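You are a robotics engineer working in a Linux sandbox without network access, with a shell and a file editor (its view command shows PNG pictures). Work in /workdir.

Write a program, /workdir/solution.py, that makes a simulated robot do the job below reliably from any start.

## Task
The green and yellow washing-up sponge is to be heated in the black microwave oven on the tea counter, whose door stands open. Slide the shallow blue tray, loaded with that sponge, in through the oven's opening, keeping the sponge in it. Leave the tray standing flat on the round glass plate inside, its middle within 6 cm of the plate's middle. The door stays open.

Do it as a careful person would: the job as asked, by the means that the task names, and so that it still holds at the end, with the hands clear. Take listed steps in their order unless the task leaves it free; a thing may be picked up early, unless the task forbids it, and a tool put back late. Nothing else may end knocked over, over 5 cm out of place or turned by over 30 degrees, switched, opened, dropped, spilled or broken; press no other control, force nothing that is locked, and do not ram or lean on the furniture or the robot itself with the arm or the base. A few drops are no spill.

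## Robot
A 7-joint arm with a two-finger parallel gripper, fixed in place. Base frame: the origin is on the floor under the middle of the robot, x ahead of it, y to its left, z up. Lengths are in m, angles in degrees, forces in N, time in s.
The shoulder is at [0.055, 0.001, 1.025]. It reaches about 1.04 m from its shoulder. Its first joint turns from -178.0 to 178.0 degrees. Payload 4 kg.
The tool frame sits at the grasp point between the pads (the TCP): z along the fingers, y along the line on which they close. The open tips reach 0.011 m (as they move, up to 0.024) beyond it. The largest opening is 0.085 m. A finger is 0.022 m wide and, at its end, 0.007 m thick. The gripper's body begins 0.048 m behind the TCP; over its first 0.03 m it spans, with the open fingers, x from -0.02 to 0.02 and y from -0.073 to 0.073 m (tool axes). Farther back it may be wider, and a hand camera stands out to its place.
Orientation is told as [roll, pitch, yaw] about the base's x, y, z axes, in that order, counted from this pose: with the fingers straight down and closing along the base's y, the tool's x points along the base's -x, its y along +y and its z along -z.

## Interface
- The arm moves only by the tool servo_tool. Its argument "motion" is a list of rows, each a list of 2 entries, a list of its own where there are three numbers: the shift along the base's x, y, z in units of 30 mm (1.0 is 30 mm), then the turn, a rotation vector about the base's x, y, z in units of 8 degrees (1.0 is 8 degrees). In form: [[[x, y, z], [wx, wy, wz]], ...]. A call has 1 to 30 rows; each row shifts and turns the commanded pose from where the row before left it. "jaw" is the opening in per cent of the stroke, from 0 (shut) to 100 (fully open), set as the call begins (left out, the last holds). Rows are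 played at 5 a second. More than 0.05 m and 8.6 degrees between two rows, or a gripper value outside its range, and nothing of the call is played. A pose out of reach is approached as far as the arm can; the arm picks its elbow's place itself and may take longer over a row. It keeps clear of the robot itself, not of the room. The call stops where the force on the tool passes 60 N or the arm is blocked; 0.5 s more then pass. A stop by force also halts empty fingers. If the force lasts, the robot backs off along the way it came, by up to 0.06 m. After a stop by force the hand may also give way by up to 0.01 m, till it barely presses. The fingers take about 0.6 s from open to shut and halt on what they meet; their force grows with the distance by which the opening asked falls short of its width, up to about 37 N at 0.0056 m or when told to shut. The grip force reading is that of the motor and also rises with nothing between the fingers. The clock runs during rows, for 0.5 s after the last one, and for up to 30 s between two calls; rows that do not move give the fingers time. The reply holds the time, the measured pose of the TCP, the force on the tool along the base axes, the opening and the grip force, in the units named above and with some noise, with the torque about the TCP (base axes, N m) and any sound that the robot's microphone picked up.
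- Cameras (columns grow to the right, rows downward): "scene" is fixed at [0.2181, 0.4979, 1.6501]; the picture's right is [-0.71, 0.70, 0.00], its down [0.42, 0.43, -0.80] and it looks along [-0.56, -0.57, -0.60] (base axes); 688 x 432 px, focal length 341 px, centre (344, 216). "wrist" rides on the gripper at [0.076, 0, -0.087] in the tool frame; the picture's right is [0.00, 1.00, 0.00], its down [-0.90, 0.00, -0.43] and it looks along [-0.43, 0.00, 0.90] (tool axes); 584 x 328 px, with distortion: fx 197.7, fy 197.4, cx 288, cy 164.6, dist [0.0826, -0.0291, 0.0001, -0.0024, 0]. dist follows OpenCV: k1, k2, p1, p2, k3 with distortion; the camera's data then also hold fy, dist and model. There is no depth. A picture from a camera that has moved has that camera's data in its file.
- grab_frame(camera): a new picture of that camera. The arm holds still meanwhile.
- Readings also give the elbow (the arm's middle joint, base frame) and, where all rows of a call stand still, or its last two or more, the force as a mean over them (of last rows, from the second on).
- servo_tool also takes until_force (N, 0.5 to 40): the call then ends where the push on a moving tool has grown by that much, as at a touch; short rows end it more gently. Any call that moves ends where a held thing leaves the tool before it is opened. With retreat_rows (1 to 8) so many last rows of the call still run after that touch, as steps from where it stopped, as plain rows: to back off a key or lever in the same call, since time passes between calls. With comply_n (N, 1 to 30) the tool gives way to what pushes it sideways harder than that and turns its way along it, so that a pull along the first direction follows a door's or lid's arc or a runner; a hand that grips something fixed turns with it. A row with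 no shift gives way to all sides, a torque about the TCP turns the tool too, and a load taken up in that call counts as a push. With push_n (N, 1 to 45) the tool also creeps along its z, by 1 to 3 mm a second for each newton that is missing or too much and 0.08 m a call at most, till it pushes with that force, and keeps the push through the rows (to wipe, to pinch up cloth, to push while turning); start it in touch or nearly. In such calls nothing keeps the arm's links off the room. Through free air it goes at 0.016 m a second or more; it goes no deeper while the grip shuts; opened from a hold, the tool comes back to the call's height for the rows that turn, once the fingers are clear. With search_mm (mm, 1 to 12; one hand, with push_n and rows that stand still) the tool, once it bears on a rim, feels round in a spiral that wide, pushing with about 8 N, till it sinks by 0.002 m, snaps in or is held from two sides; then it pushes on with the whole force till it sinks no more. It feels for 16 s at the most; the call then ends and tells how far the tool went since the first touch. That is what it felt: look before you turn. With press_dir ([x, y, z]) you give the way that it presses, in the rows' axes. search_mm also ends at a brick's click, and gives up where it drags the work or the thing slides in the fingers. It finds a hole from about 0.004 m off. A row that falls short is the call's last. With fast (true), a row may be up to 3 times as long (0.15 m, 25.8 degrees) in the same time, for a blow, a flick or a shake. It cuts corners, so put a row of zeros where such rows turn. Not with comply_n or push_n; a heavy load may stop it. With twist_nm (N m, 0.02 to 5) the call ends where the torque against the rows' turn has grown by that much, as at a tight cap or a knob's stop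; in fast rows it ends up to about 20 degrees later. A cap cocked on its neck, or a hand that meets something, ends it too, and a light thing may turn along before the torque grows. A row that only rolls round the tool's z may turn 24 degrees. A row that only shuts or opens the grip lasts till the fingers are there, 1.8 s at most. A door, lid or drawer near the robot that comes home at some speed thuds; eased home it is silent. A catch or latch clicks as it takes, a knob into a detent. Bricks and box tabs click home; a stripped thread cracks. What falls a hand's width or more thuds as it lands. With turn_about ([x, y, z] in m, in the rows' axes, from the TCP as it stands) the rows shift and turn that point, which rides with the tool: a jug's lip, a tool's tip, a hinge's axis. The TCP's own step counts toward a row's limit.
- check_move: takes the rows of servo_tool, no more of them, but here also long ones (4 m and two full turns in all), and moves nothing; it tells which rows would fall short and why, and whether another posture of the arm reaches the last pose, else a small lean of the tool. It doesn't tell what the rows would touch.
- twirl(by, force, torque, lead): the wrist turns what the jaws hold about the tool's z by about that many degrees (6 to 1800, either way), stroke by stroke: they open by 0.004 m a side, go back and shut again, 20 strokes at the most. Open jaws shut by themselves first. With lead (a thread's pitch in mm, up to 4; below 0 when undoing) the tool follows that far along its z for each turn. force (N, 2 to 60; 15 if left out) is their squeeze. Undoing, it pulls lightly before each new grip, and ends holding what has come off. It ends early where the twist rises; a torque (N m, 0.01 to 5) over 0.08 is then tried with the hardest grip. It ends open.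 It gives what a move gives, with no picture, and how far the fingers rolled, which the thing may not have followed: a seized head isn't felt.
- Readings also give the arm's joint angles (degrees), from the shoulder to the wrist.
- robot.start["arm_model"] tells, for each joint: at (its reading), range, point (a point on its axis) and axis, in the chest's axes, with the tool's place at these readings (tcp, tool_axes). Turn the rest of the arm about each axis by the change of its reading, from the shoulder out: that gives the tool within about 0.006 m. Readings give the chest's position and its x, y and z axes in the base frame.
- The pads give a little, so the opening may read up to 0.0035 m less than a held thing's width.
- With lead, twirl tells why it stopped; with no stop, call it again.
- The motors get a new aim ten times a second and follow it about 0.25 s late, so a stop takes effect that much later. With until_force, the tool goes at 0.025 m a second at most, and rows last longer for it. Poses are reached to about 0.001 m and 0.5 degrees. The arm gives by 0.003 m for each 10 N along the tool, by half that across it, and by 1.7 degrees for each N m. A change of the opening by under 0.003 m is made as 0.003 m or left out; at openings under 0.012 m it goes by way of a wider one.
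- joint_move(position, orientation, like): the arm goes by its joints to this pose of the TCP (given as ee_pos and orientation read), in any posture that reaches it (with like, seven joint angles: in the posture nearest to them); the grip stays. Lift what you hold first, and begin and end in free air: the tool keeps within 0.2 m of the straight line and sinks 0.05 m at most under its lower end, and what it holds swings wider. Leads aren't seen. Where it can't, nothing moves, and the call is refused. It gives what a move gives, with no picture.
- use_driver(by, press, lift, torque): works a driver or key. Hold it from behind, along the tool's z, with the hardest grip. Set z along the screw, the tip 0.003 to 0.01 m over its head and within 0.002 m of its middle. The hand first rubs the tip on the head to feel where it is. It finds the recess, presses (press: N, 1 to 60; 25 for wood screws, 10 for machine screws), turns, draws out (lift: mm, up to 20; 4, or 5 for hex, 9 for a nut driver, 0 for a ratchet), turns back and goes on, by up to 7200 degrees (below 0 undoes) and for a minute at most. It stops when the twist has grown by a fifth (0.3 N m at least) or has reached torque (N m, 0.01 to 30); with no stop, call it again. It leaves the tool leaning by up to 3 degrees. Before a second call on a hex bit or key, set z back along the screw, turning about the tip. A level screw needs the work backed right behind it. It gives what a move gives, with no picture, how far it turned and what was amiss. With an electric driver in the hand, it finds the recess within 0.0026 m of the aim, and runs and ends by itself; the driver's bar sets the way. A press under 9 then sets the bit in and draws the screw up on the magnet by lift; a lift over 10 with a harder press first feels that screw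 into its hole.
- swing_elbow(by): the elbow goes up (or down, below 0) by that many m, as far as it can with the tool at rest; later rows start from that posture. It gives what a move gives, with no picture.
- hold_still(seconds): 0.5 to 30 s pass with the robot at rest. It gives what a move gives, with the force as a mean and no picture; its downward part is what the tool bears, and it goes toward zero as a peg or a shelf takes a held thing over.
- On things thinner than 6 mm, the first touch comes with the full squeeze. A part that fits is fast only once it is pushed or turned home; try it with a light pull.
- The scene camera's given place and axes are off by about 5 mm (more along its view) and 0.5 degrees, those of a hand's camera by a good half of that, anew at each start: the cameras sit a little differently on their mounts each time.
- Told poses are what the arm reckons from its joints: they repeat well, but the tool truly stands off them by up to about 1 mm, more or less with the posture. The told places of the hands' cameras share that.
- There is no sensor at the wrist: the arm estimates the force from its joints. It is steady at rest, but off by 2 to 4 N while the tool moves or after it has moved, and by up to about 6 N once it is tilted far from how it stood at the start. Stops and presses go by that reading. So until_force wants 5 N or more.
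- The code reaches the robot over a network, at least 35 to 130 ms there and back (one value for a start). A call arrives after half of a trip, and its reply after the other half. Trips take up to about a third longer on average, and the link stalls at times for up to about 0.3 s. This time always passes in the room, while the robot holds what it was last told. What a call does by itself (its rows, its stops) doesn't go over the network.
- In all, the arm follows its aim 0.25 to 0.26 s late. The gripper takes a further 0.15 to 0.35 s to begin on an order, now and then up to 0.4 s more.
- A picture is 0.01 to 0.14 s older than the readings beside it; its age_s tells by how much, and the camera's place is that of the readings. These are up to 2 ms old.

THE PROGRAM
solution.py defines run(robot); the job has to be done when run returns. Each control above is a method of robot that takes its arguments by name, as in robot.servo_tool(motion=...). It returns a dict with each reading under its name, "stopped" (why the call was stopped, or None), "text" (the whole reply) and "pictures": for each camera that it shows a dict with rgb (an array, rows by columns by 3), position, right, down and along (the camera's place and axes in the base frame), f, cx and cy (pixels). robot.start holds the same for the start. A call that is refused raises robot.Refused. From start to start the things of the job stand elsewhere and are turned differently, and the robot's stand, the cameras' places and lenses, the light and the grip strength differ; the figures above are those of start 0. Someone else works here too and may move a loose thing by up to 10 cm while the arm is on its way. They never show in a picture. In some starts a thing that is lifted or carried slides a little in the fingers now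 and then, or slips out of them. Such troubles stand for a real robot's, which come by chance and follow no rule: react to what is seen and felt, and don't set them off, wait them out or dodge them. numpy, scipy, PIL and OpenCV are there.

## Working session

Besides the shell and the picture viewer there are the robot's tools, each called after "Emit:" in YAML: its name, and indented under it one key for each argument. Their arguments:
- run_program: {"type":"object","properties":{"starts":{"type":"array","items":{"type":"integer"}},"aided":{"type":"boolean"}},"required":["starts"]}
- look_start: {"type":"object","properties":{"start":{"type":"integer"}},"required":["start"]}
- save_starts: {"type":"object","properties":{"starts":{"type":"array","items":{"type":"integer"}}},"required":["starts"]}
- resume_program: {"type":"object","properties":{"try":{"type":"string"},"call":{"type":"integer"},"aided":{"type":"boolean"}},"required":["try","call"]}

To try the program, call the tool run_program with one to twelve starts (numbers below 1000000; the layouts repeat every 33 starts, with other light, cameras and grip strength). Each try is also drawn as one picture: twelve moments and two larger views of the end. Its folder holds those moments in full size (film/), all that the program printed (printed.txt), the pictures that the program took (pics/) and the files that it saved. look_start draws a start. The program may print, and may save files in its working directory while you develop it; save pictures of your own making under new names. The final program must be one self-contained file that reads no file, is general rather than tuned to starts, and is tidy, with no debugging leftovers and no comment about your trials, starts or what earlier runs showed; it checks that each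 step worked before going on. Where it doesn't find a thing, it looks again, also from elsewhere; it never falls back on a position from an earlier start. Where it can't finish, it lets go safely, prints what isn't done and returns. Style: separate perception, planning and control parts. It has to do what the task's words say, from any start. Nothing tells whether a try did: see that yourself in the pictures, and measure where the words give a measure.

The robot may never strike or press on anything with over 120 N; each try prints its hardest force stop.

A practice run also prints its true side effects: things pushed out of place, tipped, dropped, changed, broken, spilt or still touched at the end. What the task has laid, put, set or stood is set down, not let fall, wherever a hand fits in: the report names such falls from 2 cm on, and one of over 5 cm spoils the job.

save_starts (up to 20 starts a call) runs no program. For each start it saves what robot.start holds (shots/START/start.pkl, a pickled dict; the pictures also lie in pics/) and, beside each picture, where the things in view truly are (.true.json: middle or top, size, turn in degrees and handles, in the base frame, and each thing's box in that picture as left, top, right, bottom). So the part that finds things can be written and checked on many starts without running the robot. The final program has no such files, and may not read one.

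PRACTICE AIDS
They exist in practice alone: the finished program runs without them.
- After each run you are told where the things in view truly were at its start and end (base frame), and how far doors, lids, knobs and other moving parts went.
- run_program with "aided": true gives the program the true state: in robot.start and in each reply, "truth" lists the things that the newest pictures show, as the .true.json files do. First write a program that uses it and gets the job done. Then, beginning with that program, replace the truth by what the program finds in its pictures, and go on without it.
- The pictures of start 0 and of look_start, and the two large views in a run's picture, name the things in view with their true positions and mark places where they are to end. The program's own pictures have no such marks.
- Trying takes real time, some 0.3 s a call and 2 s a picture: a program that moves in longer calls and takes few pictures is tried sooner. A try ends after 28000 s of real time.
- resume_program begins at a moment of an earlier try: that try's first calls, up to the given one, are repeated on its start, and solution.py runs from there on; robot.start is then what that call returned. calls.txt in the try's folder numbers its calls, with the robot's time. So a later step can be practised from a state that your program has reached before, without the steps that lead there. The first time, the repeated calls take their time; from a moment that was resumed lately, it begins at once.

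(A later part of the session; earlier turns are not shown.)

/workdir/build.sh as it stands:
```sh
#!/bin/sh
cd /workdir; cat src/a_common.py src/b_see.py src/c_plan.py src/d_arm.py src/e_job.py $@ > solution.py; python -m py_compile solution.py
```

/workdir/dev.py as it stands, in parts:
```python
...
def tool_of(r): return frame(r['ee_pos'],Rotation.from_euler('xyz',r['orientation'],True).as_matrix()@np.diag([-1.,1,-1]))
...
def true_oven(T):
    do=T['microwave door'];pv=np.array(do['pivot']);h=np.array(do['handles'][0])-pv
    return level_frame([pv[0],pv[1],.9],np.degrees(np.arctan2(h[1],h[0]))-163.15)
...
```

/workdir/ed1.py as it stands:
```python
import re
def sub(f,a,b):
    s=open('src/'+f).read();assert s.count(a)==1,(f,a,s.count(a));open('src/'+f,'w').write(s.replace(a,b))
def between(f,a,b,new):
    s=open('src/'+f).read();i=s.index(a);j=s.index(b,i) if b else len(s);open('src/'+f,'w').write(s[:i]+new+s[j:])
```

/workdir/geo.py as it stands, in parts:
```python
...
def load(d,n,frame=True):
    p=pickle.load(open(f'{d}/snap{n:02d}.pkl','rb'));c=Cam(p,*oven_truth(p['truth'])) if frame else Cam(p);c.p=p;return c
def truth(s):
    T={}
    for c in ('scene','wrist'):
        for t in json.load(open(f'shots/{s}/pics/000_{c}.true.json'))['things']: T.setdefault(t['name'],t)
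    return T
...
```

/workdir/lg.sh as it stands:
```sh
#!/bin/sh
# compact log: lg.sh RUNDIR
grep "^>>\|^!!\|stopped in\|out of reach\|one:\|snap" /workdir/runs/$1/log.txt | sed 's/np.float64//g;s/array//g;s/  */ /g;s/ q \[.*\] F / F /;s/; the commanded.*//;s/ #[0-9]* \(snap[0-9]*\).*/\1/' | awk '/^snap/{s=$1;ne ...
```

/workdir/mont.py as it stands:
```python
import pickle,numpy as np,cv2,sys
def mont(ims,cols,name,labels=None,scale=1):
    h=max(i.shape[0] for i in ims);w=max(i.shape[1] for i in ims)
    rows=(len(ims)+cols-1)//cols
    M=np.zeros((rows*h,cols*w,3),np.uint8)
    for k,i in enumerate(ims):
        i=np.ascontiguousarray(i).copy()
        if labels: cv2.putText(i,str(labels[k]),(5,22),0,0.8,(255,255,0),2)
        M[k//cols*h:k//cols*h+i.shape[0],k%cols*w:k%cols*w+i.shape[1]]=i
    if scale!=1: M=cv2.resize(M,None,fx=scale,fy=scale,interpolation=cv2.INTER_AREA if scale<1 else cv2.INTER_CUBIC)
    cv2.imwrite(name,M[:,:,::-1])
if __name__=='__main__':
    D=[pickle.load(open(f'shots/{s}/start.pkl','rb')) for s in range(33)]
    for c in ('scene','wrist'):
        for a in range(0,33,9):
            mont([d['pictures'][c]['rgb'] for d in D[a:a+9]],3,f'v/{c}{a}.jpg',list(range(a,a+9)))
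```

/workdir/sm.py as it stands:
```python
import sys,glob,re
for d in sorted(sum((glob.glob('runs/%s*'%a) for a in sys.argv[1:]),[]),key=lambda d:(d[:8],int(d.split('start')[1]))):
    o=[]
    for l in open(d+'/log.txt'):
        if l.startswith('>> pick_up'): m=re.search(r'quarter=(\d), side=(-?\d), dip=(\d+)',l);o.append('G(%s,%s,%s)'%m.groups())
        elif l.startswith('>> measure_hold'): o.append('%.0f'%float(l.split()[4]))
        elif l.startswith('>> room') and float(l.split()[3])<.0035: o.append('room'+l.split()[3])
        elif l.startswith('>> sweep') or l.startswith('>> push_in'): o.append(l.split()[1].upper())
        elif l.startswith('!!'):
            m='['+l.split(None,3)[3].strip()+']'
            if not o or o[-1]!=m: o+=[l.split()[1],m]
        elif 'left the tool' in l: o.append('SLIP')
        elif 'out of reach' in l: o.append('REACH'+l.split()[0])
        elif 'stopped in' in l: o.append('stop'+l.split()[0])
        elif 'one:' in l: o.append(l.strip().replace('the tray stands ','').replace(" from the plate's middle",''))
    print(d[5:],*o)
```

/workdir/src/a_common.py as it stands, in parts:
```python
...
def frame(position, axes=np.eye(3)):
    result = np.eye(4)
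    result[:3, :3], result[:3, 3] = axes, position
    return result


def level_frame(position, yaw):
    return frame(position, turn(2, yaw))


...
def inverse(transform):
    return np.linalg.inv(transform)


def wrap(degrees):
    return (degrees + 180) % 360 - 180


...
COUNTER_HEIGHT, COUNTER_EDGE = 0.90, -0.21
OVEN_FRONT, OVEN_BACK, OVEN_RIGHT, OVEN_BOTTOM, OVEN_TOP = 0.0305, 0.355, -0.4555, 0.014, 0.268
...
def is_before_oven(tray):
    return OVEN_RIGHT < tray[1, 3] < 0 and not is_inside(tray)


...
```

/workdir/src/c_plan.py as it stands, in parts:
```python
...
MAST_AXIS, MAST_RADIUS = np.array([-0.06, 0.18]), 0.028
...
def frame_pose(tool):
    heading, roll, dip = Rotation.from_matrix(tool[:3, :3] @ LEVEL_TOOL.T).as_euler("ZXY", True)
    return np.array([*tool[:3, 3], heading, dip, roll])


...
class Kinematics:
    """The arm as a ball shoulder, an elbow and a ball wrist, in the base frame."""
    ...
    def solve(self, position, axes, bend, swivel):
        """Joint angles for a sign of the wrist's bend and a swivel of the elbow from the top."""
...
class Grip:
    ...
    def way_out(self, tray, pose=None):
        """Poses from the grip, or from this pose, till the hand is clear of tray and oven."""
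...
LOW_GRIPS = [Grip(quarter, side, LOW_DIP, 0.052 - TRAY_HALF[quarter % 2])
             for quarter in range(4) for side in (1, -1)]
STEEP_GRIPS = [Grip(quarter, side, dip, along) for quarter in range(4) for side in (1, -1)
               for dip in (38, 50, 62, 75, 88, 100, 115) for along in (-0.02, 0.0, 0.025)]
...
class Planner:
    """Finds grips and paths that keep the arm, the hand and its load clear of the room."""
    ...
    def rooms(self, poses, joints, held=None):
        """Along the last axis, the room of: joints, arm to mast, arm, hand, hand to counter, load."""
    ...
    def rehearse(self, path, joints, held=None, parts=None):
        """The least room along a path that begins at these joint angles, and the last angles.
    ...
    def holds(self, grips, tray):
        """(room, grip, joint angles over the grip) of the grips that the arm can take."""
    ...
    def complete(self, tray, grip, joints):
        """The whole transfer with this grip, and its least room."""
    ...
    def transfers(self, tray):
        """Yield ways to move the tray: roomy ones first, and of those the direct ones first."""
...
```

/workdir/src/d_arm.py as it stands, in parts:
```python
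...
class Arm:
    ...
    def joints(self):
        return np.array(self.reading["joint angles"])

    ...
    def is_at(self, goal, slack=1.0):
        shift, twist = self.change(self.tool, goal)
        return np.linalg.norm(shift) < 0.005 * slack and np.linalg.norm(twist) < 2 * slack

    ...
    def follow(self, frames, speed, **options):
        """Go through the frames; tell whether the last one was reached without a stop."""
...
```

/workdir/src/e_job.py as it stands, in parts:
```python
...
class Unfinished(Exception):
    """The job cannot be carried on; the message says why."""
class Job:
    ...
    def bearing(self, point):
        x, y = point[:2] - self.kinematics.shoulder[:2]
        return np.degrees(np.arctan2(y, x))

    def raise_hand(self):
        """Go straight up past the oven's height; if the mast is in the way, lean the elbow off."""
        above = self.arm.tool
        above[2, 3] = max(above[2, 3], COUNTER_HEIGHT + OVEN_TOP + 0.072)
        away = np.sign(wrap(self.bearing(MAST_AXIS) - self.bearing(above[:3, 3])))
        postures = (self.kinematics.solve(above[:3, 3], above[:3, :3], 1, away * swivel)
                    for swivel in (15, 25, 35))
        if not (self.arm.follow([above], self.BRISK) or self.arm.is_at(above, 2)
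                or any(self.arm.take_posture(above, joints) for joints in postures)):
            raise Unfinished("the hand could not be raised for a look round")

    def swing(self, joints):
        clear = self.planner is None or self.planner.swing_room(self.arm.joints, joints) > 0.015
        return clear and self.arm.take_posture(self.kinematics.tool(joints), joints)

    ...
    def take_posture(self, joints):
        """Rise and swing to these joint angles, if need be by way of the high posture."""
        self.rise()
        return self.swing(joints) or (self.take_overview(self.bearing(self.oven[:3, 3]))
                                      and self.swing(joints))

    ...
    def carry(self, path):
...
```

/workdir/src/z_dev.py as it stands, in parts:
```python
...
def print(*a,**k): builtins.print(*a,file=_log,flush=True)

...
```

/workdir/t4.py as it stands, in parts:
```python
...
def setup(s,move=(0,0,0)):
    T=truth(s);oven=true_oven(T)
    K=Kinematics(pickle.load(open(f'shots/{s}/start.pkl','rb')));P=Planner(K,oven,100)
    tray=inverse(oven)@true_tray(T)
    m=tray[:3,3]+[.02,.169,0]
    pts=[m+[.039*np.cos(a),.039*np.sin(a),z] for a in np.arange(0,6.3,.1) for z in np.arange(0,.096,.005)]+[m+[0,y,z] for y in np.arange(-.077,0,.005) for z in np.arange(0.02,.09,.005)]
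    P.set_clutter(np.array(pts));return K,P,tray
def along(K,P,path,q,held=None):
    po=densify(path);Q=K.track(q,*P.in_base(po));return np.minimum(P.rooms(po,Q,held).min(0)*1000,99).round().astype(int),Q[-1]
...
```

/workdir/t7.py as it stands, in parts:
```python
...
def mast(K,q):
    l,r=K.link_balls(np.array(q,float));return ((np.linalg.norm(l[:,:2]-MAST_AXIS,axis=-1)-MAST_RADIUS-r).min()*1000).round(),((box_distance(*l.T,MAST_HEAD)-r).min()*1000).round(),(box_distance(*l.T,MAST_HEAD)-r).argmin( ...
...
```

```bash
cd /workdir && head -3 runs/018_start222/log.txt | cut -c1-330; ./lg.sh 018_start221 150 | grep -v room; cat > lastsn.py <<'E'
import pickle,glob,sys,cv2
from mont import mont
D=[glob.glob('runs/*_start'+a)[-1] for a in sys.argv[1:]]
mont([pickle.load(open(sorted(glob.glob(d+'/snap*.pkl'))[-1],'rb'))['rgb'][:260,90:500] for d in D],3,'v/a.jpg',sys.argv[1:])
E
python lastsn.py 203 205 222 225 221 215; ls runs/018_start221/pics | tail -3
```

```text
  #1 servo 7 t 1.0 [-0.0235, 0.3757, 1.1436] q [91, 10, -14, 77, 3, 92, 75] F [-0.3, 1.3, -0.2] w 0.0853 0.0  {'out of reach, approached as far as the arm can': "row 2 (row 2: the arm would meet the robot's body; short by 0.014 m and 0.0 degrees)"}
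  #2 joint 0 t 4.7 [-0.0237, 0.3759, 1.2403] q [66, 22, -68, 54, 23, 115, 58] F [-0.4, 1.8, -0.4] w 0.0853 0.0  
  #3 servo 4 t 6.9 [-0.0237, 0.3759, 1.24] q [66, 22, -68, 54, 23, 115, 58] F [-0.4, 1.8, -0.4] w 0.0177 0.0  
 find_tray at [-0.0409 0.1224 0. ] yaw 0.1 tilt 0.0 sp [-2. -2.] 0 
snap09 confirm_tray at [-0.0409 0.1222 -0.0003] yaw -0.1 tilt 0.0 sp [-2. 2.] 0 
snap10 measure_hold slide 2.9 [ 0.2 1.3 -0.2] at [-0.0411 0.1225 0.0342] yaw -0.0 tilt 1.5
 pick_up Grip(quarter=0, side=1, dip=29.0, along=(-0.028000000000000004))
snap11 measure_hold slide 9.6 [ 2.6 9.3 -0.3] at [-0.0713 -0.1804 0.1358] yaw -0.1 tilt 9.7
snap12 measure_hold slide 14.5 [ 1.8 12.4 -0.1] at [ 0.0758 -0.1803 0.0734] yaw 0.5 tilt 3.7
snap13 measure_hold slide 14.3 [ 1.9 12.4 -0.1] at [ 0.0756 -0.1804 0.0735] yaw 0.5 tilt 3.7
snap14 confirm_tray at [ 0.0707 -0.1794 0.0517] yaw -0.2 tilt 0.1 sp [-10. 8.] 6 
snap15 confirm_tray at [ 0.1613 -0.1819 0.052 ] yaw -0.5 tilt 0.1 sp [-8. 4.] 6 
 push_in 
 Done: the tray stands 1.8 cm from the plate's middle.
043_wrist.png
049_wrist.json
049_wrist.png
```

View /workdir/v/a.jpg

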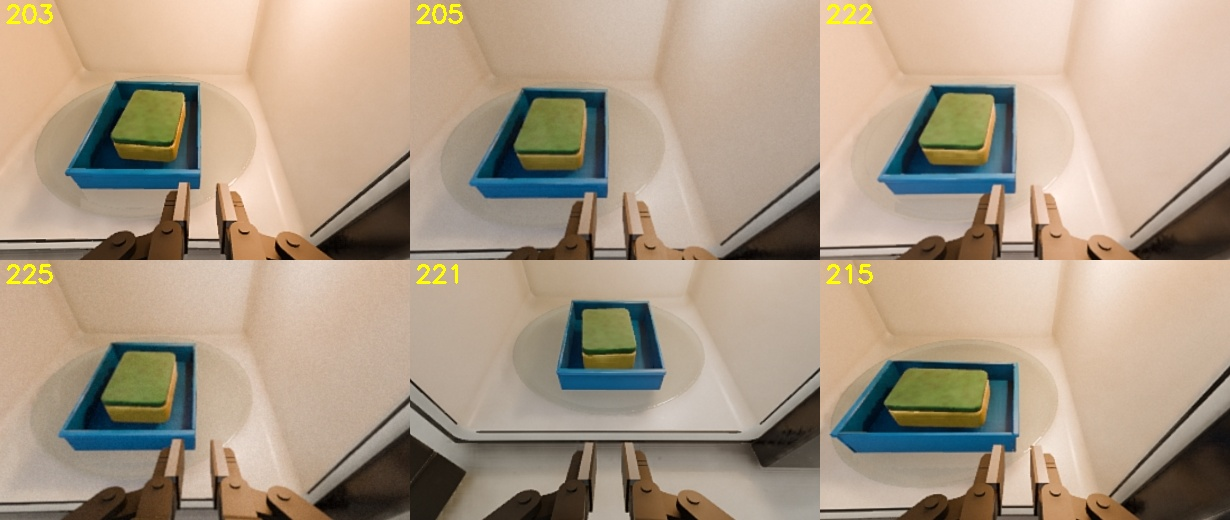

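Emit:
save_starts:
  starts: [3324,3357,3390,3423,3456,3489,3522,3555,3588,3621,3305,3338,3371,3404,3437,3470,3327,3360,3393,3426]

```text
shots/3324: start.pkl, pics/000_scene.true.json, pics/000_wrist.true.json
shots/3357: start.pkl, pics/000_scene.true.json, pics/000_wrist.true.json
shots/3390: start.pkl, pics/000_scene.true.json, pics/000_wrist.true.json
shots/3423: start.pkl, pics/000_scene.true.json, pics/000_wrist.true.json
shots/3456: start.pkl, pics/000_scene.true.json, pics/000_wrist.true.json
shots/3489: start.pkl, pics/000_scene.true.json, pics/000_wrist.true.json
shots/3522: start.pkl, pics/000_scene.true.json, pics/000_wrist.true.json
shots/3555: start.pkl, pics/000_scene.true.json, pics/000_wrist.true.json
shots/3588: start.pkl, pics/000_scene.true.json, pics/000_wrist.true.json
shots/3621: start.pkl, pics/000_scene.true.json, pics/000_wrist.true.json
shots/3305: start.pkl, pics/000_scene.true.json, pics/000_wrist.true.json
shots/3338: start.pkl, pics/000_scene.true.json, pics/000_wrist.true.json
shots/3371: start.pkl, pics/000_scene.true.json, pics/000_wrist.true.json
shots/3404: start.pkl, pics/000_scene.true.json, pics/000_wrist.true.json
shots/3437: start.pkl, pics/000_scene.true.json, pics/000_wrist.true.json
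shots/3470: start.pkl, pics/000_scene.true.json, pics/000_wrist.true.json
shots/3327: start.pkl, pics/000_scene.true.json, pics/000_wrist.true.json
shots/3360: start.pkl, pics/000_scene.true.json, pics/000_wrist.true.json
shots/3393: start.pkl, pics/000_scene.true.json, pics/000_wrist.true.json
shots/3426: start.pkl, pics/000_scene.true.json, pics/000_wrist.true.json
```

```bash
cd /workdir && cat > t11.py <<'E'
from dev import *
from geo import truth
np.set_printoptions(precision=0)
Ps={}
for s in sorted(map(int,os.listdir('shots'))):
    if s<3000: continue
    D=pickle.load(open(f'shots/{s}/start.pkl','rb'));K=Kinematics(D);q=np.array(D['joint angles']);T=tool_of(D)
    o=true_oven(truth(s%33));P=Ps.setdefault(s%33,None) or Planner(K,o,100);Ps[s%33]=P
    p=frame_pose(inverse(o)@T);d=T[:3,3]-K.shoulder
    print(s,s%33,'bearing %.0f'%np.degrees(np.arctan2(d[1],d[0])),q,'z %.2f'%T[2,3],'hand room %.0f'%(P.rooms(p,q)[3]*1000))
E
python t11.py
```

```text
3305 5 bearing 105 [ 85.  12. -27.  74.   5.  95.  69.] z 1.16 hand room 91
3324 24 bearing 104 [ 86.  11. -23.  83.   4.  87.  72.] z 1.11 hand room 20
3327 27 bearing 87 [ 88.   9.   0.  66.   0. 105.  93.] z 1.21 hand room 22
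3338 5 bearing 115 [ 75.  20. -59.  80.  17.  90.  48.] z 1.11 hand room 66
3357 24 bearing 110 [ 78.  15. -45.  76.  11.  93.  59.] z 1.14 hand room 22
3360 27 bearing 99 [ 66.  14. -46.  67.  10. 103.  71.] z 1.19 hand room 2
3371 5 bearing 79 [ 78.   6.  -1.  88.   0.  86. 101.] z 1.11 hand room 176
3390 24 bearing 54 [ 53.   3.  -0.  80.   0.  96. 126.] z 1.17 hand room 189
3393 27 bearing 50 [ 49.   3.  -0.  84.   0.  93. 130.] z 1.15 hand room 181
3404 5 bearing 118 [ 76.  21. -61.  80.  18.  90.  45.] z 1.11 hand room 72
3423 24 bearing 105 [ 85.  12. -25.  82.   5.  87.  70.] z 1.11 hand room 16
3426 27 bearing 112 [ 72.  18. -57.  80.  15.  89.  52.] z 1.11 hand room 41
3437 5 bearing 100 [98.  9. -1. 79.  0. 92. 80.] z 1.14 hand room 99
3456 24 bearing 92 [91.  8. -0. 86.  0. 86. 88.] z 1.11 hand room 66
3470 5 bearing 120 [ 76.  25. -72.  72.  24.  99.  37.] z 1.15 hand room 92
3489 24 bearing 65 [ 65.  15.   0.  77.   0.  88. 116.] z 1.11 hand room 139
3522 24 bearing 69 [ 69.   5.  -0.  82.   0.  92. 111.] z 1.15 hand room 186
3555 24 bearing 73 [ 73.   6.  -0.  84.   0.  90. 107.] z 1.13 hand room 159
3588 24 bearing 58 [ 57.   4.   0.  81.   0.  95. 123.] z 1.16 hand room 198
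3621 24 bearing 84 [83.  7. -0. 87.  0. 86. 96.] z 1.11 hand room 103
```

```bash
cd /workdir && python - <<'E'
from ed1 import *
sub('e_job.py','np.sign(wrap(self.bearing(MAST_AXIS) - self.bearing(above[:3, 3])))','np.sign(wrap(self.bearing(MAST_AXIS) - self.arm.joints[0]))')
sub('e_job.py','for swivel in (15, 25, 35))','for swivel in range(15, 80, 10))')
E
./build.sh src/z_dev.py
```

```text
(no output)
```

Emit:
run_program:
  starts: [3470,3404,3426,3360,3423,3357]

```text
start 3470: the program ran to its end; ended at 3 s after 8 calls; force stops 0; side effects: none; picture: runs/020_start3470/film.png
truly, at the start (base frame, m): ticket tray middle [0.068, 0.75, 0.915], turned 38.0 degrees; microwave door middle [0.033, 0.587, 1.041], turned to 100.0 degrees (shut 0.0, open 100.0)
truly, at the end (base frame, m): ticket tray middle [0.068, 0.75, 0.915], turned 38.0 degrees; microwave door middle [0.033, 0.587, 1.041], turned to 100.0 degrees (shut 0.0, open 100.0)
truly, parts that move: microwave door turns from 0 (shut) to 100 (open) degrees: 100 at the start, 100 to 100 on the way, 100 at the end

start 3404: the program ran to its end; ended at 4 s after 8 calls; force stops 0; side effects: none; picture: runs/020_start3404/film.png
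truly, at the start (base frame, m): ticket tray middle [0.068, 0.75, 0.915], turned 38.0 degrees; microwave door middle [0.033, 0.587, 1.041], turned to 100.0 degrees (shut 0.0, open 100.0)
truly, at the end (base frame, m): ticket tray middle [0.068, 0.75, 0.915], turned 38.0 degrees; microwave plate top [0.43, 0.651, 0.952], turned -52.0 degrees; microwave door middle [0.033, 0.587, 1.041], turned to 100.0 degrees (shut 0.0, open 100.0)
truly, parts that move: microwave door turns from 0 (shut) to 100 (open) degrees: 100 at the start, 100 to 100 on the way, 100 at the end

start 3426: the program ran to its end; ended at 4 s after 8 calls; force stops 0; side effects: none; picture: runs/020_start3426/film.png
truly, at the start (base frame, m): ticket tray middle [0.123, 0.619, 0.915], turned 51.0 degrees; microwave door middle [0.135, 0.464, 1.041], turned to 100.0 degrees (shut 0.0, open 100.0); counter sponge middle [0.123, 0.619, 0.92]; mug middle [0.018, 0.728, 0.947], turned -39.0 degrees
truly, at the end (base frame, m): ticket tray middle [0.123, 0.619, 0.915], turned 51.0 degrees; microwave door middle [0.135, 0.464, 1.041], turned to 100.0 degrees (shut 0.0, open 100.0)
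truly, parts that move: microwave door turns from 0 (shut) to 100 (open) degrees: 100 at the start, 100 to 100 on the way, 100 at the end

start 3360: the program ran to its end; ended at 134 s after 52 calls; force stops 0; side effects: none; picture: runs/020_start3360/film.png
truly, at the start (base frame, m): ticket tray middle [0.123, 0.619, 0.915], turned 51.0 degrees; microwave door middle [0.135, 0.464, 1.041], turned to 100.0 degrees (shut 0.0, open 100.0); counter sponge middle [0.123, 0.619, 0.92]; mug middle [0.018, 0.728, 0.947], turned -39.0 degrees
truly, at the end (base frame, m): ticket tray middle [0.494, 0.597, 0.967], turned 52.0 degrees; microwave timer dial middle [0.56, 0.327, 0.997], turned to -0.0 degrees (shut 0.0, open 300.0); microwave turntable middle [0.508, 0.616, 0.948], turned to 0.0 degrees (shut 0.0, open 90.0); microwave door middle [0.135, 0.464, 1.041], turned to 100.0 degrees (shut 0.0, open 100.0)
truly, parts that move: microwave door turns from 0 (shut) to 100 (open) degrees: 100 at the start, 100 to 100 on the way, 100 at the end; microwave power dial turns from 0 (shut) to 180 (open) degrees: 180 at the start, 180 to 180 on the way, 180 at the end; microwave timer dial turns from 0 (shut) to 300 (open) degrees: -0 at the start, -0 to -0 on the way, -0 at the end; microwave turntable turns from 0 (shut) to 90 (open) degrees: 0 at the start, 0 to 0 on the way, 0 at the end

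start 3423: the program ran to its end; ended at 131 s after 50 calls; force stops 0; side effects: none; picture: runs/020_start3423/film.png
truly, at the start (base frame, m): ticket tray middle [0.015, 0.706, 0.915], turned 44.0 degrees; microwave door middle [0.06, 0.548, 1.041], turned to 100.0 degrees (shut 0.0, open 100.0); counter sponge middle [0.015, 0.706, 0.92]
truly, at the end (base frame, m): ticket tray middle [0.433, 0.635, 0.967], turned 44.0 degrees; microwave timer dial middle [0.465, 0.36, 0.997], turned to -0.0 degrees (shut 0.0, open 300.0); microwave turntable middle [0.448, 0.653, 0.948], turned to 0.1 degrees (shut 0.0, open 90.0); microwave door middle [0.06, 0.548, 1.041], turned to 100.0 degrees (shut 0.0, open 100.0); lid middle [0.284, 0.902, 1.11], turned 44.0 degrees
truly, parts that move: microwave door turns from 0 (shut) to 100 (open) degrees: 100 at the start, 100 to 100 on the way, 100 at the end; microwave power dial turns from 0 (shut) to 180 (open) degrees: 180 at the start, 180 to 180 on the way, 180 at the end; microwave timer dial turns from 0 (shut) to 300 (open) degrees: -0 at the start, -0 to -0 on the way, -0 at the end; microwave turntable turns from 0 (shut) to 90 (open) degrees: 0 at the start, 0 to 0.1 on the way, 0.1 at the end

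start 3357: the program ran to its end; ended at 149 s after 56 calls; force stops 0; side effects: none; picture: runs/020_start3357/film.png
truly, at the start (base frame, m): ticket tray middle [0.015, 0.706, 0.915], turned 44.0 degrees; microwave door middle [0.06, 0.548, 1.041], turned to 100.0 degrees (shut 0.0, open 100.0); counter sponge middle [0.015, 0.706, 0.92]
truly, at the end (base frame, m): ticket tray middle [0.433, 0.635, 0.967], turned 45.0 degrees; microwave power dial middle [0.465, 0.36, 1.094], turned to 180.0 degrees (shut 0.0, open 180.0); counter sponge middle [0.433, 0.637, 0.972]; microwave turntable middle [0.448, 0.653, 0.948], turned to 0.0 degrees (shut 0.0, open 90.0); microwave door middle [0.06, 0.548, 1.041], turned to 100.0 degrees (shut 0.0, open 100.0); lid middle [0.284, 0.902, 1.11], turned 44.0 degrees
truly, parts that move: microwave door turns from 0 (shut) to 100 (open) degrees: 100 at the start, 100 to 100 on the way, 100 at the end; microwave timer dial turns from 0 (shut) to 300 (open) degrees: -0 at the start, -0 to -0 on the way, -0 at the end; microwave power dial turns from 0 (shut) to 180 (open) degrees: 180 at the start, 180 to 180 on the way, 180 at the end; microwave turntable turns from 0 (shut) to 90 (open) degrees: 0 at the start, 0 to 0 on the way, 0 at the end
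```

```bash
cd /workdir && python sm.py 019; for d in runs/019*; do echo $d; grep "^  #[1-5] [sj][eo]" $d/log.txt | cut -c1-110; done
```

```text
runs/019*grep: runs/019*/log.txt: No such file or directory
```

```bash
cd /workdir && python sm.py 020 | cut -c1-130; for d in runs/020*; do echo $d; grep "^  #[1-6] [sj][eo]" $d/log.txt | head -4 | sed 's/ F \[.*\] w [0-9.]* [0-9.]*//;s/out of reach, approached as far as the arm can//' | cut -c1-170; done
```

```text
020_start3357 -2 G(1,1,75) 1 SLIP -1 G(0,-1,29) -0 -1 2 Done: 2.3 cm.
020_start3360 1 G(0,1,62) -6 -0 G(0,-1,29) 2 1 1 Done: 2.3 cm.
020_start3404 REACH#1 Not done: the loaded tray is not in place on the oven's plate: the hand could not be raised for a look round
020_start3423 REACH#1 -0 G(1,1,75) -1 stop#27 -0 G(0,-1,29) 0 -0 -1 Done: 2.3 cm.
020_start3426 REACH#1 Not done: the loaded tray is not in place on the oven's plate: the hand could not be raised for a look round
020_start3470 REACH#1 Not done: the loaded tray is not in place on the oven's plate: the hand could not be raised for a look round
runs/020_start3357
  #1 servo 7 t 2.9 [-0.0772, 0.3683, 1.2396] q [73, 27, -78, 53, 30, 117, 45]  
  #2 servo 4 t 5.3 [-0.0768, 0.3684, 1.2395] q [73, 27, -78, 53, 30, 117, 45]  
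  #3 joint 0 t 9.6 [0.4202, 0.3599, 1.3689] q [43, -5, -1, 75, 0, 56, 0]  
  #6 joint 0 t 11.5 [0.4202, 0.3599, 1.3692] q [43, -5, -1, 75, 0, 56, 0]  
runs/020_start3360
  #1 servo 4 t 1.4 [0.0026, 0.3756, 1.2402] q [67, 18, -52, 56, 15, 112, 68]  
  #2 servo 4 t 3.6 [0.0031, 0.3758, 1.2403] q [67, 18, -52, 56, 15, 112, 68]  
  #3 joint 0 t 8.0 [0.4201, 0.3599, 1.3694] q [44, -5, -1, 75, 0, 56, 0]  
  #6 joint 0 t 10.0 [0.42, 0.3601, 1.3694] q [44, -5, -1, 75, 0, 56, 0]  
runs/020_start3404
  #1 servo 8 t 3.4 [-0.1257, 0.3541, 1.2193] q [78, 33, -90, 57, 38, 117, 31]  {'': "row 7 (row 7: the arm would meet the robot's body; short by 0.013 m and 0.0 degrees)"
runs/020_start3423
  #1 servo 8 t 4.1 [-0.0396, 0.3738, 1.2348] q [65, 27, -80, 56, 30, 116, 50]  {'': "row 8 (row 8: the arm would meet the robot's body; short by 0.005 m and 0.0 degrees)"
  #2 servo 4 t 6.3 [-0.0396, 0.3743, 1.2347] q [65, 27, -80, 56, 30, 116, 50]  
  #3 joint 0 t 11.0 [0.4205, 0.3599, 1.3698] q [42, -5, -2, 75, -1, 56, 1]  
  #6 joint 0 t 12.8 [0.4205, 0.3598, 1.3697] q [42, -5, -2, 75, -1, 56, 1]  
runs/020_start3426
  #1 servo 8 t 3.1 [-0.0893, 0.3655, 1.2257] q [73, 28, -80, 56, 30, 115, 42]  {'': "row 7 (row 7: the arm would meet the robot's body; short by 0.007 m and 0.0 degrees)"
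runs/020_start3470
  #1 servo 6 t 2.3 [-0.1399, 0.3486, 1.2251] q [82, 32, -86, 55, 36, 117, 31]  {'': "row 5 (row 5: the arm would meet the robot's body; short by 0.008 m and 0.0 degrees)"
```

```bash
cd /workdir && python - <<'E'
from ed1 import *
between('e_job.py','    def raise_hand(self):','    def swing(self','''    def raise_hand(self):
        """Go up past the oven's height; if the mast is in the way, lean elbow and hand off it."""
        top = self.arm.tool
        top[2, 3] = max(top[2, 3], COUNTER_HEIGHT + OVEN_TOP + 0.072)
        outward = np.r_[top[:2, 3] - MAST_AXIS, 0]
        side = np.sign(wrap(self.bearing(MAST_AXIS) - self.arm.joints[0]))
        for lean in (0, 0.02, 0.04, 0.06):
            goal = frame(lean * outward / np.linalg.norm(outward)) @ top
            self.arm.follow([goal], self.CREEP, until_force=12)
            postures = (self.kinematics.solve(goal[:3, 3], goal[:3, :3], 1, side * swivel)
                        for swivel in range(15, 70, 10))
            if self.arm.is_at(goal) or any(self.arm.take_posture(goal, each) for each in postures):
                return
        raise Unfinished("the hand could not be raised for a look round")

''')
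E
./build.sh src/z_dev.py
```

```text
(no output)
```

Emit:
run_program:
  starts: [3470,3404,3426,3338]

```text
start 3470: the program ran to its end; ended at 11 s after 28 calls; force stops 0; side effects: none; picture: runs/021_start3470/film.png
truly, at the start (base frame, m): ticket tray middle [0.068, 0.75, 0.915], turned 38.0 degrees; microwave door middle [0.033, 0.587, 1.041], turned to 100.0 degrees (shut 0.0, open 100.0)
truly, at the end (base frame, m): ticket tray middle [0.068, 0.75, 0.915], turned 38.0 degrees; microwave door middle [0.033, 0.587, 1.041], turned to 100.0 degrees (shut 0.0, open 100.0)
truly, parts that move: microwave door turns from 0 (shut) to 100 (open) degrees: 100 at the start, 100 to 100 on the way, 100 at the end

start 3404: the program ran to its end; ended at 11 s after 28 calls; force stops 0; side effects: none; picture: runs/021_start3404/film.png
truly, at the start (base frame, m): ticket tray middle [0.068, 0.75, 0.915], turned 38.0 degrees; microwave door middle [0.033, 0.587, 1.041], turned to 100.0 degrees (shut 0.0, open 100.0)
truly, at the end (base frame, m): ticket tray middle [0.068, 0.75, 0.915], turned 38.0 degrees; microwave plate top [0.43, 0.651, 0.952], turned -52.0 degrees; microwave door middle [0.033, 0.587, 1.041], turned to 100.0 degrees (shut 0.0, open 100.0)
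truly, parts that move: microwave door turns from 0 (shut) to 100 (open) degrees: 100 at the start, 100 to 100 on the way, 100 at the end

start 3426: the program ran to its end; ended at 166 s after 76 calls; force stops 0; side effects: none; picture: runs/021_start3426/film.png
truly, at the start (base frame, m): ticket tray middle [0.123, 0.619, 0.915], turned 51.0 degrees; microwave door middle [0.135, 0.464, 1.041], turned to 100.0 degrees (shut 0.0, open 100.0); counter sponge middle [0.123, 0.619, 0.92]; mug middle [0.018, 0.728, 0.947], turned -39.0 degrees
truly, at the end (base frame, m): ticket tray middle [0.494, 0.598, 0.967], turned 51.0 degrees; microwave power dial middle [0.56, 0.327, 1.094], turned to 180.0 degrees (shut 0.0, open 180.0); counter sponge middle [0.491, 0.601, 0.972]; microwave door middle [0.135, 0.464, 1.041], turned to 100.0 degrees (shut 0.0, open 100.0); microwave turntable middle [0.508, 0.616, 0.948], turned to 0.0 degrees (shut 0.0, open 90.0)
truly, parts that move: microwave door turns from 0 (shut) to 100 (open) degrees: 100 at the start, 100 to 100 on the way, 100 at the end; microwave power dial turns from 0 (shut) to 180 (open) degrees: 180 at the start, 180 to 180 on the way, 180 at the end; microwave timer dial turns from 0 (shut) to 300 (open) degrees: -0 at the start, -0 to -0 on the way, -0 at the end; microwave turntable turns from 0 (shut) to 90 (open) degrees: 0 at the start, 0 to 0 on the way, 0 at the end

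start 3338: the program ran to its end; ended at 12 s after 28 calls; force stops 0; side effects: none; picture: runs/021_start3338/film.png
truly, at the start (base frame, m): ticket tray middle [0.068, 0.75, 0.915], turned 38.0 degrees; microwave door middle [0.033, 0.587, 1.041], turned to 100.0 degrees (shut 0.0, open 100.0)
truly, at the end (base frame, m): ticket tray middle [0.068, 0.75, 0.915], turned 38.0 degrees; microwave door middle [0.033, 0.587, 1.041], turned to 100.0 degrees (shut 0.0, open 100.0)
truly, parts that move: microwave door turns from 0 (shut) to 100 (open) degrees: 100 at the start, 100 to 100 on the way, 100 at the end
```

```bash
cd /workdir && python sm.py 021 | cut -c1-130; for d in runs/021*; do echo $d; grep "^  #[0-9]* [sj][eo]" $d/log.txt | head -4 | sed 's/ F \[.*\] w [0-9.]* [0-9.]*//;s/out of reach, approached as far as the arm can//' | cut -c1-140; done
```

```text
021_start3338 REACH#1 REACH#2 REACH#3 REACH#4 Not done: the loaded tray is not in place on the oven's plate: the hand could not be
021_start3404 REACH#1 REACH#2 REACH#3 REACH#4 Not done: the loaded tray is not in place on the oven's plate: the hand could not be
021_start3426 REACH#1 REACH#2 24 SWEEP 0 G(0,1,62) -3 1 G(0,-1,29) 1 0 -0 Done: 2.3 cm.
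021_start3470 stop#1 stop#2 REACH#3 REACH#4 Not done: the loaded tray is not in place on the oven's plate: the hand could not be r
runs/021_start3338
  #1 servo 28 t 5.6 [-0.1108, 0.3602, 1.2254] q [77, 28, -80, 56, 31, 115, 39]  {'': "row 25 (row 25: the arm would meet the robot's body; s
  #2 servo 7 t 7.8 [-0.1134, 0.3722, 1.2353] q [82, 29, -76, 50, 32, 118, 41]  {'': "row 5 (row 5: the arm would meet the robot's body; shor
  #3 servo 8 t 9.5 [-0.1139, 0.3731, 1.2355] q [82, 28, -74, 50, 31, 117, 42]  {'': "row 2 (row 2: the arm would meet the robot's body; shor
  #4 servo 12 t 11.1 [-0.1145, 0.374, 1.2354] q [82, 29, -74, 50, 31, 118, 42]  {'': "row 2 (row 2: the arm would meet the robot's body; sho
runs/021_start3404
  #1 servo 28 t 6.5 [-0.1258, 0.3542, 1.2194] q [79, 33, -90, 57, 38, 117, 31]  {'': "row 24 (row 24: the arm would meet the robot's body; s
  #2 servo 8 t 7.8 [-0.126, 0.3545, 1.2202] q [79, 33, -90, 57, 38, 118, 31]  {'': "row 2 (row 2: the arm would meet the robot's body; short
  #3 servo 11 t 9.0 [-0.126, 0.3545, 1.2202] q [79, 33, -90, 57, 38, 118, 31]  {'': "row 2 (row 2: the arm would meet the robot's body; shor
  #4 servo 15 t 10.3 [-0.126, 0.3545, 1.2202] q [79, 33, -90, 57, 38, 118, 31]  {'': "row 2 (row 2: the arm would meet the robot's body; sho
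runs/021_start3426
  #1 servo 28 t 6.9 [-0.089, 0.3657, 1.2308] q [74, 30, -85, 55, 34, 117, 40]  {'': "row 26 (row 26: the arm would meet the robot's body; sh
  #2 servo 7 t 8.5 [-0.0894, 0.3669, 1.2319] q [74, 30, -85, 54, 34, 118, 40]  {'': "row 3 (row 3: the arm would meet the robot's body; shor
  #3 servo 10 t 11.5 [-0.0952, 0.4036, 1.2395] q [86, 27, -57, 44, 26, 118, 52]  
  #4 servo 4 t 13.6 [-0.0951, 0.4036, 1.2396] q [86, 27, -57, 44, 26, 118, 52]  
runs/021_start3470
  #1 servo 21 t 0.9 [-0.1407, 0.349, 1.1484] q [76, 25, -72, 72, 24, 99, 37] stopped in row 2: the arm was blocked (arm near the robot's bod
  #2 servo 21 t 4.3 [-0.1442, 0.3555, 1.1837] q [80, 28, -75, 64, 28, 107, 36] stopped in row 10: the arm was blocked (arm near the robot's 
  #3 servo 15 t 8.2 [-0.1558, 0.3796, 1.2282] q [91, 31, -70, 46, 33, 118, 38]  {'': "row 12 (row 12: the arm would meet the robot's body; s
  #4 servo 8 t 10.1 [-0.1558, 0.3802, 1.2284] q [92, 31, -70, 46, 33, 118, 38]  {'': "row 2 (row 2: the arm would meet the robot's body; sho
```

```bash
cd /workdir && python - <<'E'
from ed1 import *
between('e_job.py','    def raise_hand(self):','    def swing(self','''    def climb(self, height):
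        """Go straight up to this far over the oven's top, if need be with the elbow off the mast."""
        goal = self.arm.tool
        goal[2, 3] = max(goal[2, 3], COUNTER_HEIGHT + OVEN_TOP + height)
        self.arm.follow([goal], self.BRISK)
        side = np.sign(wrap(self.bearing(MAST_AXIS) - self.arm.joints[0]))
        postures = (self.kinematics.solve(goal[:3, 3], goal[:3, :3], 1, side * swivel)
                    for swivel in range(15, 70, 10))
        return self.arm.is_at(goal) or any(self.arm.take_posture(goal, each) for each in postures)

    def raise_hand(self):
        """Bring the hand into free air; a wrist that is bent to its end is unbent on the way."""
        if not (self.climb(0.072) or (self.climb(0.035)
                                      and self.swing(self.arm.joints - [0, 0, 0, 0, 0, 35, 0]))):
            raise Unfinished("the hand could not be raised for a look round")

''')
E
./build.sh src/z_dev.py
```

```text
(no output)
```

Emit:
run_program:
  starts: [3470,3404,3338]

```text
start 3470: the program ran to its end; ended at 250 s after 91 calls; force stops 0; side effects: none; picture: runs/022_start3470/film.png
truly, at the start (base frame, m): ticket tray middle [0.068, 0.75, 0.915], turned 38.0 degrees; microwave door middle [0.033, 0.587, 1.041], turned to 100.0 degrees (shut 0.0, open 100.0)
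truly, at the end (base frame, m): ticket tray middle [0.412, 0.635, 0.967], turned 38.0 degrees; microwave turntable middle [0.43, 0.651, 0.948], turned to -0.0 degrees (shut 0.0, open 90.0); microwave door middle [0.033, 0.587, 1.041], turned to 100.0 degrees (shut 0.0, open 100.0); lid middle [0.292, 0.915, 1.11], turned 38.0 degrees
truly, parts that move: microwave door turns from 0 (shut) to 100 (open) degrees: 100 at the start, 100 to 100 on the way, 100 at the end; microwave power dial turns from 0 (shut) to 180 (open) degrees: 180 at the start, 180 to 180 on the way, 180 at the end; microwave timer dial turns from 0 (shut) to 300 (open) degrees: -0 at the start, -0 to -0 on the way, -0 at the end; microwave turntable turns from 0 (shut) to 90 (open) degrees: 0 at the start, 0 to 0 on the way, -0 at the end

start 3404: the program ran to its end; ended at 141 s after 58 calls; force stops 0; side effects: none; picture: runs/022_start3404/film.png
truly, at the start (base frame, m): ticket tray middle [0.068, 0.75, 0.915], turned 38.0 degrees; microwave door middle [0.033, 0.587, 1.041], turned to 100.0 degrees (shut 0.0, open 100.0)
truly, at the end (base frame, m): ticket tray middle [0.412, 0.635, 0.967], turned 39.0 degrees; microwave power dial middle [0.416, 0.358, 1.094], turned to 180.0 degrees (shut 0.0, open 180.0); microwave timer dial middle [0.416, 0.358, 0.997], turned to -0.0 degrees (shut 0.0, open 300.0); microwave turntable middle [0.43, 0.651, 0.948], turned to 0.0 degrees (shut 0.0, open 90.0); microwave door middle [0.033, 0.587, 1.041], turned to 100.0 degrees (shut 0.0, open 100.0)
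truly, parts that move: microwave door turns from 0 (shut) to 100 (open) degrees: 100 at the start, 100 to 100 on the way, 100 at the end; microwave power dial turns from 0 (shut) to 180 (open) degrees: 180 at the start, 180 to 180 on the way, 180 at the end; microwave timer dial turns from 0 (shut) to 300 (open) degrees: -0 at the start, -0 to -0 on the way, -0 at the end; microwave turntable turns from 0 (shut) to 90 (open) degrees: 0 at the start, 0 to 0 on the way, 0 at the end

start 3338: the program ran to its end; ended at 255 s after 91 calls; force stops 0; side effects: none; picture: runs/022_start3338/film.png
truly, at the start (base frame, m): ticket tray middle [0.068, 0.75, 0.915], turned 38.0 degrees; microwave door middle [0.033, 0.587, 1.041], turned to 100.0 degrees (shut 0.0, open 100.0)
truly, at the end (base frame, m): ticket tray middle [0.413, 0.635, 0.967], turned 38.0 degrees; microwave power dial middle [0.416, 0.358, 1.094], turned to 180.0 degrees (shut 0.0, open 180.0); microwave timer dial middle [0.416, 0.358, 0.997], turned to -0.0 degrees (shut 0.0, open 300.0); microwave turntable middle [0.43, 0.651, 0.948], turned to 0.0 degrees (shut 0.0, open 90.0); microwave door middle [0.033, 0.587, 1.041], turned to 100.0 degrees (shut 0.0, open 100.0)
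truly, parts that move: microwave door turns from 0 (shut) to 100 (open) degrees: 100 at the start, 100 to 100 on the way, 100 at the end; microwave power dial turns from 0 (shut) to 180 (open) degrees: 180 at the start, 180 to 180 on the way, 180 at the end; microwave timer dial turns from 0 (shut) to 300 (open) degrees: -0 at the start, -0 to -0 on the way, -0 at the end; microwave turntable turns from 0 (shut) to 90 (open) degrees: 0 at the start, 0 to 0 on the way, 0 at the end
```

```bash
cd /workdir && python sm.py 022 | cut -c1-130; for d in runs/022*; do echo $d; grep "^  #[0-9]* [sj][eo]" $d/log.txt | head -5 | sed 's/ F \[.*\] w [0-9.]* [0-9.]*//;s/out of reach, approached as far as the arm can//' | cut -c1-110; done
```

```text
022_start3338 REACH#1 3 G(1,1,88) -4 -1 G(0,1,29) room-0.0082 carry [there is no room to carry the tray] 0 G(0,-1,38) 0 1 G(0,-1,2
022_start3404 REACH#1 -0 G(1,1,75) 2 1 G(0,-1,29) -0 -1 -1 Done: 2.3 cm.
022_start3470 REACH#1 0 G(1,1,88) 11 stop#29 -3 G(0,1,29) room-0.0116 carry [there is no room to carry the tray] stop#42 1 G(0,-1,
runs/022_start3338
  #1 servo 8 t 2.7 [-0.1103, 0.3602, 1.226] q [77, 28, -80, 56, 31, 115, 39]  {'': "row 7 (row 7: the arm woul
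  #2 servo 3 t 4.5 [-0.1102, 0.3602, 1.2257] q [77, 28, -80, 56, 31, 115, 39]  
  #3 joint 0 t 7.1 [-0.2556, 0.4845, 1.2758] q [80, 29, -76, 54, 31, 80, 40]  
  #4 servo 4 t 9.3 [-0.2552, 0.4845, 1.2759] q [80, 29, -76, 54, 31, 80, 40]  
  #5 joint 0 t 13.4 [0.42, 0.3594, 1.3699] q [44, -5, -1, 75, 0, 56, 0]  
runs/022_start3404
  #1 servo 8 t 3.4 [-0.1257, 0.3541, 1.2193] q [78, 33, -90, 57, 38, 117, 31]  {'': "row 7 (row 7: the arm wou
  #2 servo 3 t 4.8 [-0.1257, 0.3542, 1.2189] q [78, 33, -90, 57, 38, 117, 31]  
  #3 joint 0 t 7.5 [-0.2872, 0.4584, 1.2681] q [81, 34, -86, 56, 37, 81, 32]  
  #4 servo 4 t 9.7 [-0.287, 0.4583, 1.2682] q [81, 34, -86, 56, 37, 81, 32]  
  #5 joint 0 t 14.2 [0.4203, 0.3597, 1.3693] q [43, -5, -2, 75, -1, 56, 0]  
runs/022_start3470
  #1 servo 6 t 2.2 [-0.1409, 0.3487, 1.2249] q [82, 32, -86, 55, 36, 117, 31]  {'': "row 5 (row 5: the arm wou
  #2 servo 3 t 4.4 [-0.1408, 0.3487, 1.225] q [82, 32, -86, 55, 36, 117, 31]  
  #3 joint 0 t 6.9 [-0.3035, 0.4511, 1.2741] q [85, 34, -87, 53, 40, 83, 30]  
  #4 servo 4 t 9.4 [-0.3035, 0.4509, 1.2741] q [85, 34, -87, 53, 40, 83, 30]  
  #5 joint 0 t 14.0 [0.4206, 0.3594, 1.3698] q [42, -5, -2, 75, -1, 56, 1]  
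```

```bash
cd /workdir && python sm.py 022; sed -n '/#30 /,/#52 /p' runs/022_start3338/log.txt | grep -v "snap\|servo 4 t" | sed 's/ F \[.*\] w [0-9.]* [0-9.]*//;s/np.float64//' | cut -c1-130
```

```text
022_start3338 REACH#1 3 G(1,1,88) -4 -1 G(0,1,29) room-0.0082 carry [there is no room to carry the tray] 0 G(0,-1,38) 0 1 G(0,-1,29) 0 -0 -0 Done: 2.2 cm.
022_start3404 REACH#1 -0 G(1,1,75) 2 1 G(0,-1,29) -0 -1 -1 Done: 2.3 cm.
022_start3470 REACH#1 0 G(1,1,88) 11 stop#29 -3 G(0,1,29) room-0.0116 carry [there is no room to carry the tray] stop#42 1 G(0,-1,38) 1 stop#62 1 G(0,-1,29) 14 12 12 Done: 2.4 cm.
  #31 servo 14 t 93.6 [0.1664, 0.4506, 0.9671] q [49, 30, -42, 89, -160, -68, -136]  
>> set_down 17.5s 
>> confirm_tray 3.0s at [-0.073  -0.1394  0.0001] yaw 10.4 tilt 0.0 sp [-4. -2.] -3 
  #33 servo 17 t 104.9 [0.1983, 0.5051, 1.2638] q [61, 26, -41, 39, -151, -104, -118]  
  #34 joint 0 t 117.7 [0.1831, 0.5095, 1.2638] q [24, -12, -40, 122, 48, -21, -56]  
>> room 0.0s 0.0185
  #35 servo 20 t 122.4 [0.1439, 0.5437, 0.9666] q [95, 30, -14, 122, -75, -56, 35]  
>> descend 28.8s 
>> confirm_tray 1.6s at [-0.0732 -0.1398 -0.0003] yaw 10.6 tilt 0.0 sp [-4. -2.] -3 
  #37 servo 11 t 126.4 [0.1459, 0.5431, 0.929] q [95, 35, -14, 124, -69, -58, 26]  
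  #39 servo 6 t 130.0 [0.1381, 0.5363, 0.967] q [94, 30, -17, 123, -75, -58, 34]  
>> measure_hold 0.7s slide -1.3 [ 0.9  0.6 -0.1] at [-0.085  -0.1401  0.0386] yaw 10.2 tilt 0.9
>> pick_up 16.6s Grip(quarter=0, side=1, dip=29.0, along=(-0.028000000000000004))
>> room 0.0s -0.0082
!! carry Setback there is no room to carry the tray
  #41 servo 12 t 133.3 [0.162, 0.4976, 0.9673] q [74, 23, -18, 142, -31, -50, 16]  
  #42 servo 16 t 137.1 [0.1621, 0.4977, 0.9291] q [75, 31, -18, 143, -28, -59, 13]  
  #44 servo 11 t 142.6 [0.1594, 0.499, 0.9654] q [75, 23, -18, 141, -32, -50, 17]  
>> set_down 15.7s 
  #45 servo 20 t 148.4 [0.1772, 0.4614, 1.2636] q [3, -24, -38, 123, 82, -45, -83]  
>> let_go 32.3s 
  #47 joint 0 t 160.4 [0.1712, 0.4086, 1.3058] q [22, 14, -71, 54, 13, 100, 6]  
>> face 11.2s 
  #49 servo 5 t 163.5 [0.1337, 0.4553, 1.3051] q [42, 19, -66, 48, 22, 102, -3]  
  #51 servo 6 t 165.4 [0.2181, 0.4461, 1.3064] q [34, 22, -65, 44, 21, 103, 7]  
```

```bash
cd /workdir && python - <<'E'
from ed1 import *
between('c_plan.py','                if room >= (self.LEAST if is_before_oven','', '''                if room >= self.AMPLE:
                    yield transfer
                elif room >= self.LEAST:
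                    tight.append((room, transfer))
            tight.sort(key=lambda entry: entry[0])
            while tight and (grips is STEEP_GRIPS or is_before_oven(tray)):
                yield tight.pop()[1]
''')
E
cat > t12.py <<'E'
from t4 import *
K,P,_=setup(5);tray=level_frame([-.073,-.1394,0],10.4)
for room,g,q in P.holds(LOW_GRIPS,tray):
    t,r=P.complete(tray,g,q);print(g.quarter,g.side,q,'%.0f %.0f'%(room*1000,r*1000))
    if t and g.side==1:
        q1=P.rehearse([*g.way_out(tray)[::-1],t.carry[0]],q)[1]
        print('  plan',q1,*along(K,P,t.carry,q1,g.held),'\n  real',*along(K,P,t.carry,np.array([94.,30,-17,123,-75,-58,34]),g.held))
print(next(P.transfers(tray)).grip)
E
python t12.py; (OMP_NUM_THREADS=1 python t4.py 5 7 8 10 > a.log &  OMP_NUM_THREADS=1 python t4.py 24 27 29 > b.log; wait); cat a.log b.log | cut -c1-130
```

```text
0 1 [ 86.  31. -26. 122. -75. -62.  36.] 24 18
  plan [ 87.  31. -27. 124. -75. -63.  35.] [35 20 99 35 99 18] [ 63.  25. -56. 111. -91. -77.  59.] 
  real [35 -7 99 35 99 18] [ 69.  22. -46. 111. -93. -71.  59.]
0 -1 [ 69.  24. -29. 139. -57. -58.  26.] 17 18
1 1 [  2.  53. -67. 111. 157. -36. -76.] 19 24
  plan [  2.  53. -67. 112. 156. -35. -76.] [28 66 34 32 99 24] [  60.   34.  -67.  108.   94.   87. -120.] 
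  real [-443  -65 -245   32   99   24] [ -88.  257.   17.  108.   53. -135.  173.]
0 1 [  86.   31.  -26.  122.  105.   62. -144.] 24 15
  plan [  87.   31.  -27.  124.  105.   63. -145.] [32 20 99 27 99 15] [  62.   26.  -58.  111.   90.   78. -121.] 
  real [38 -7 99 27 99 15] [ 64.  25. -55. 111. -91. -76.  59.]
0 -1 [  69.   24.  -29.  139.  123.   58. -154.] 17 9
1 1 [  2.  53. -67. 111. -23.  36. 104.] 19 24
  plan [  2.  53. -67. 112. -24.  35. 104.] [42 70 34 32 99 24] [ 60.  34. -68. 108. -86. -87.  60.] 
  real [-444  -65 -245   32   99   24] [ -88.  257.   17.  108.   54. -135.  173.]
Grip(quarter=0, side=1, dip=29.0, along=np.float64(-0.028000000000000004))
5 1 1 88 desc 13 carry 13 end [19 77 99] rise 19 26s place -0.07 -0.14 10
5 0 1 29.0 desc 18 carry 18 end [86 43 58] rise 31 7s push [84 84 76]
7 0 1 62 desc 31 carry 30 end [81 62 99] rise 45 17s place -0.11 -0.23 10
7 0 -1 29.0 desc 40 carry 22 end [60 22 99] rise 39 2s push [29 39 99]
8 0 1 62 desc 25 carry 17 end [99 99 99] rise 61 7s place -0.09 -0.26 10
8 0 -1 29.0 desc 37 carry 31 end [54 50 99] rise 37 2s push [42 99 99]
10 1 1 75 desc 14 carry 23 end [29 43 99] rise 29 24s place -0.11 -0.26 0
10 1 1 29.0 desc 40 carry 21 end [81 92 38] rise 11 2s push [83 99 55]
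24 1 1 75 desc 28 carry 19 end [78 77 99] rise 40 4s place -0.11 -0.26 40
24 0 -1 29.0 desc 20 carry 16 end [51 37 99] rise 38 6s push [59 99 99]
27 0 1 62 desc 27 carry 26 end [89 70 99] rise 24 16s place -0.11 -0.29 30
27 0 -1 29.0 desc 40 carry 19 end [42 17 99] rise 37 2s push [30 14 99]
29 1 1 88 desc 21 carry 17 end [90 99 99] rise 43 7s place -0.11 -0.20 0
29 0 1 29.0 desc 31 carry 52 end [87 99 53] rise 31 1s push [77 99 72]
```

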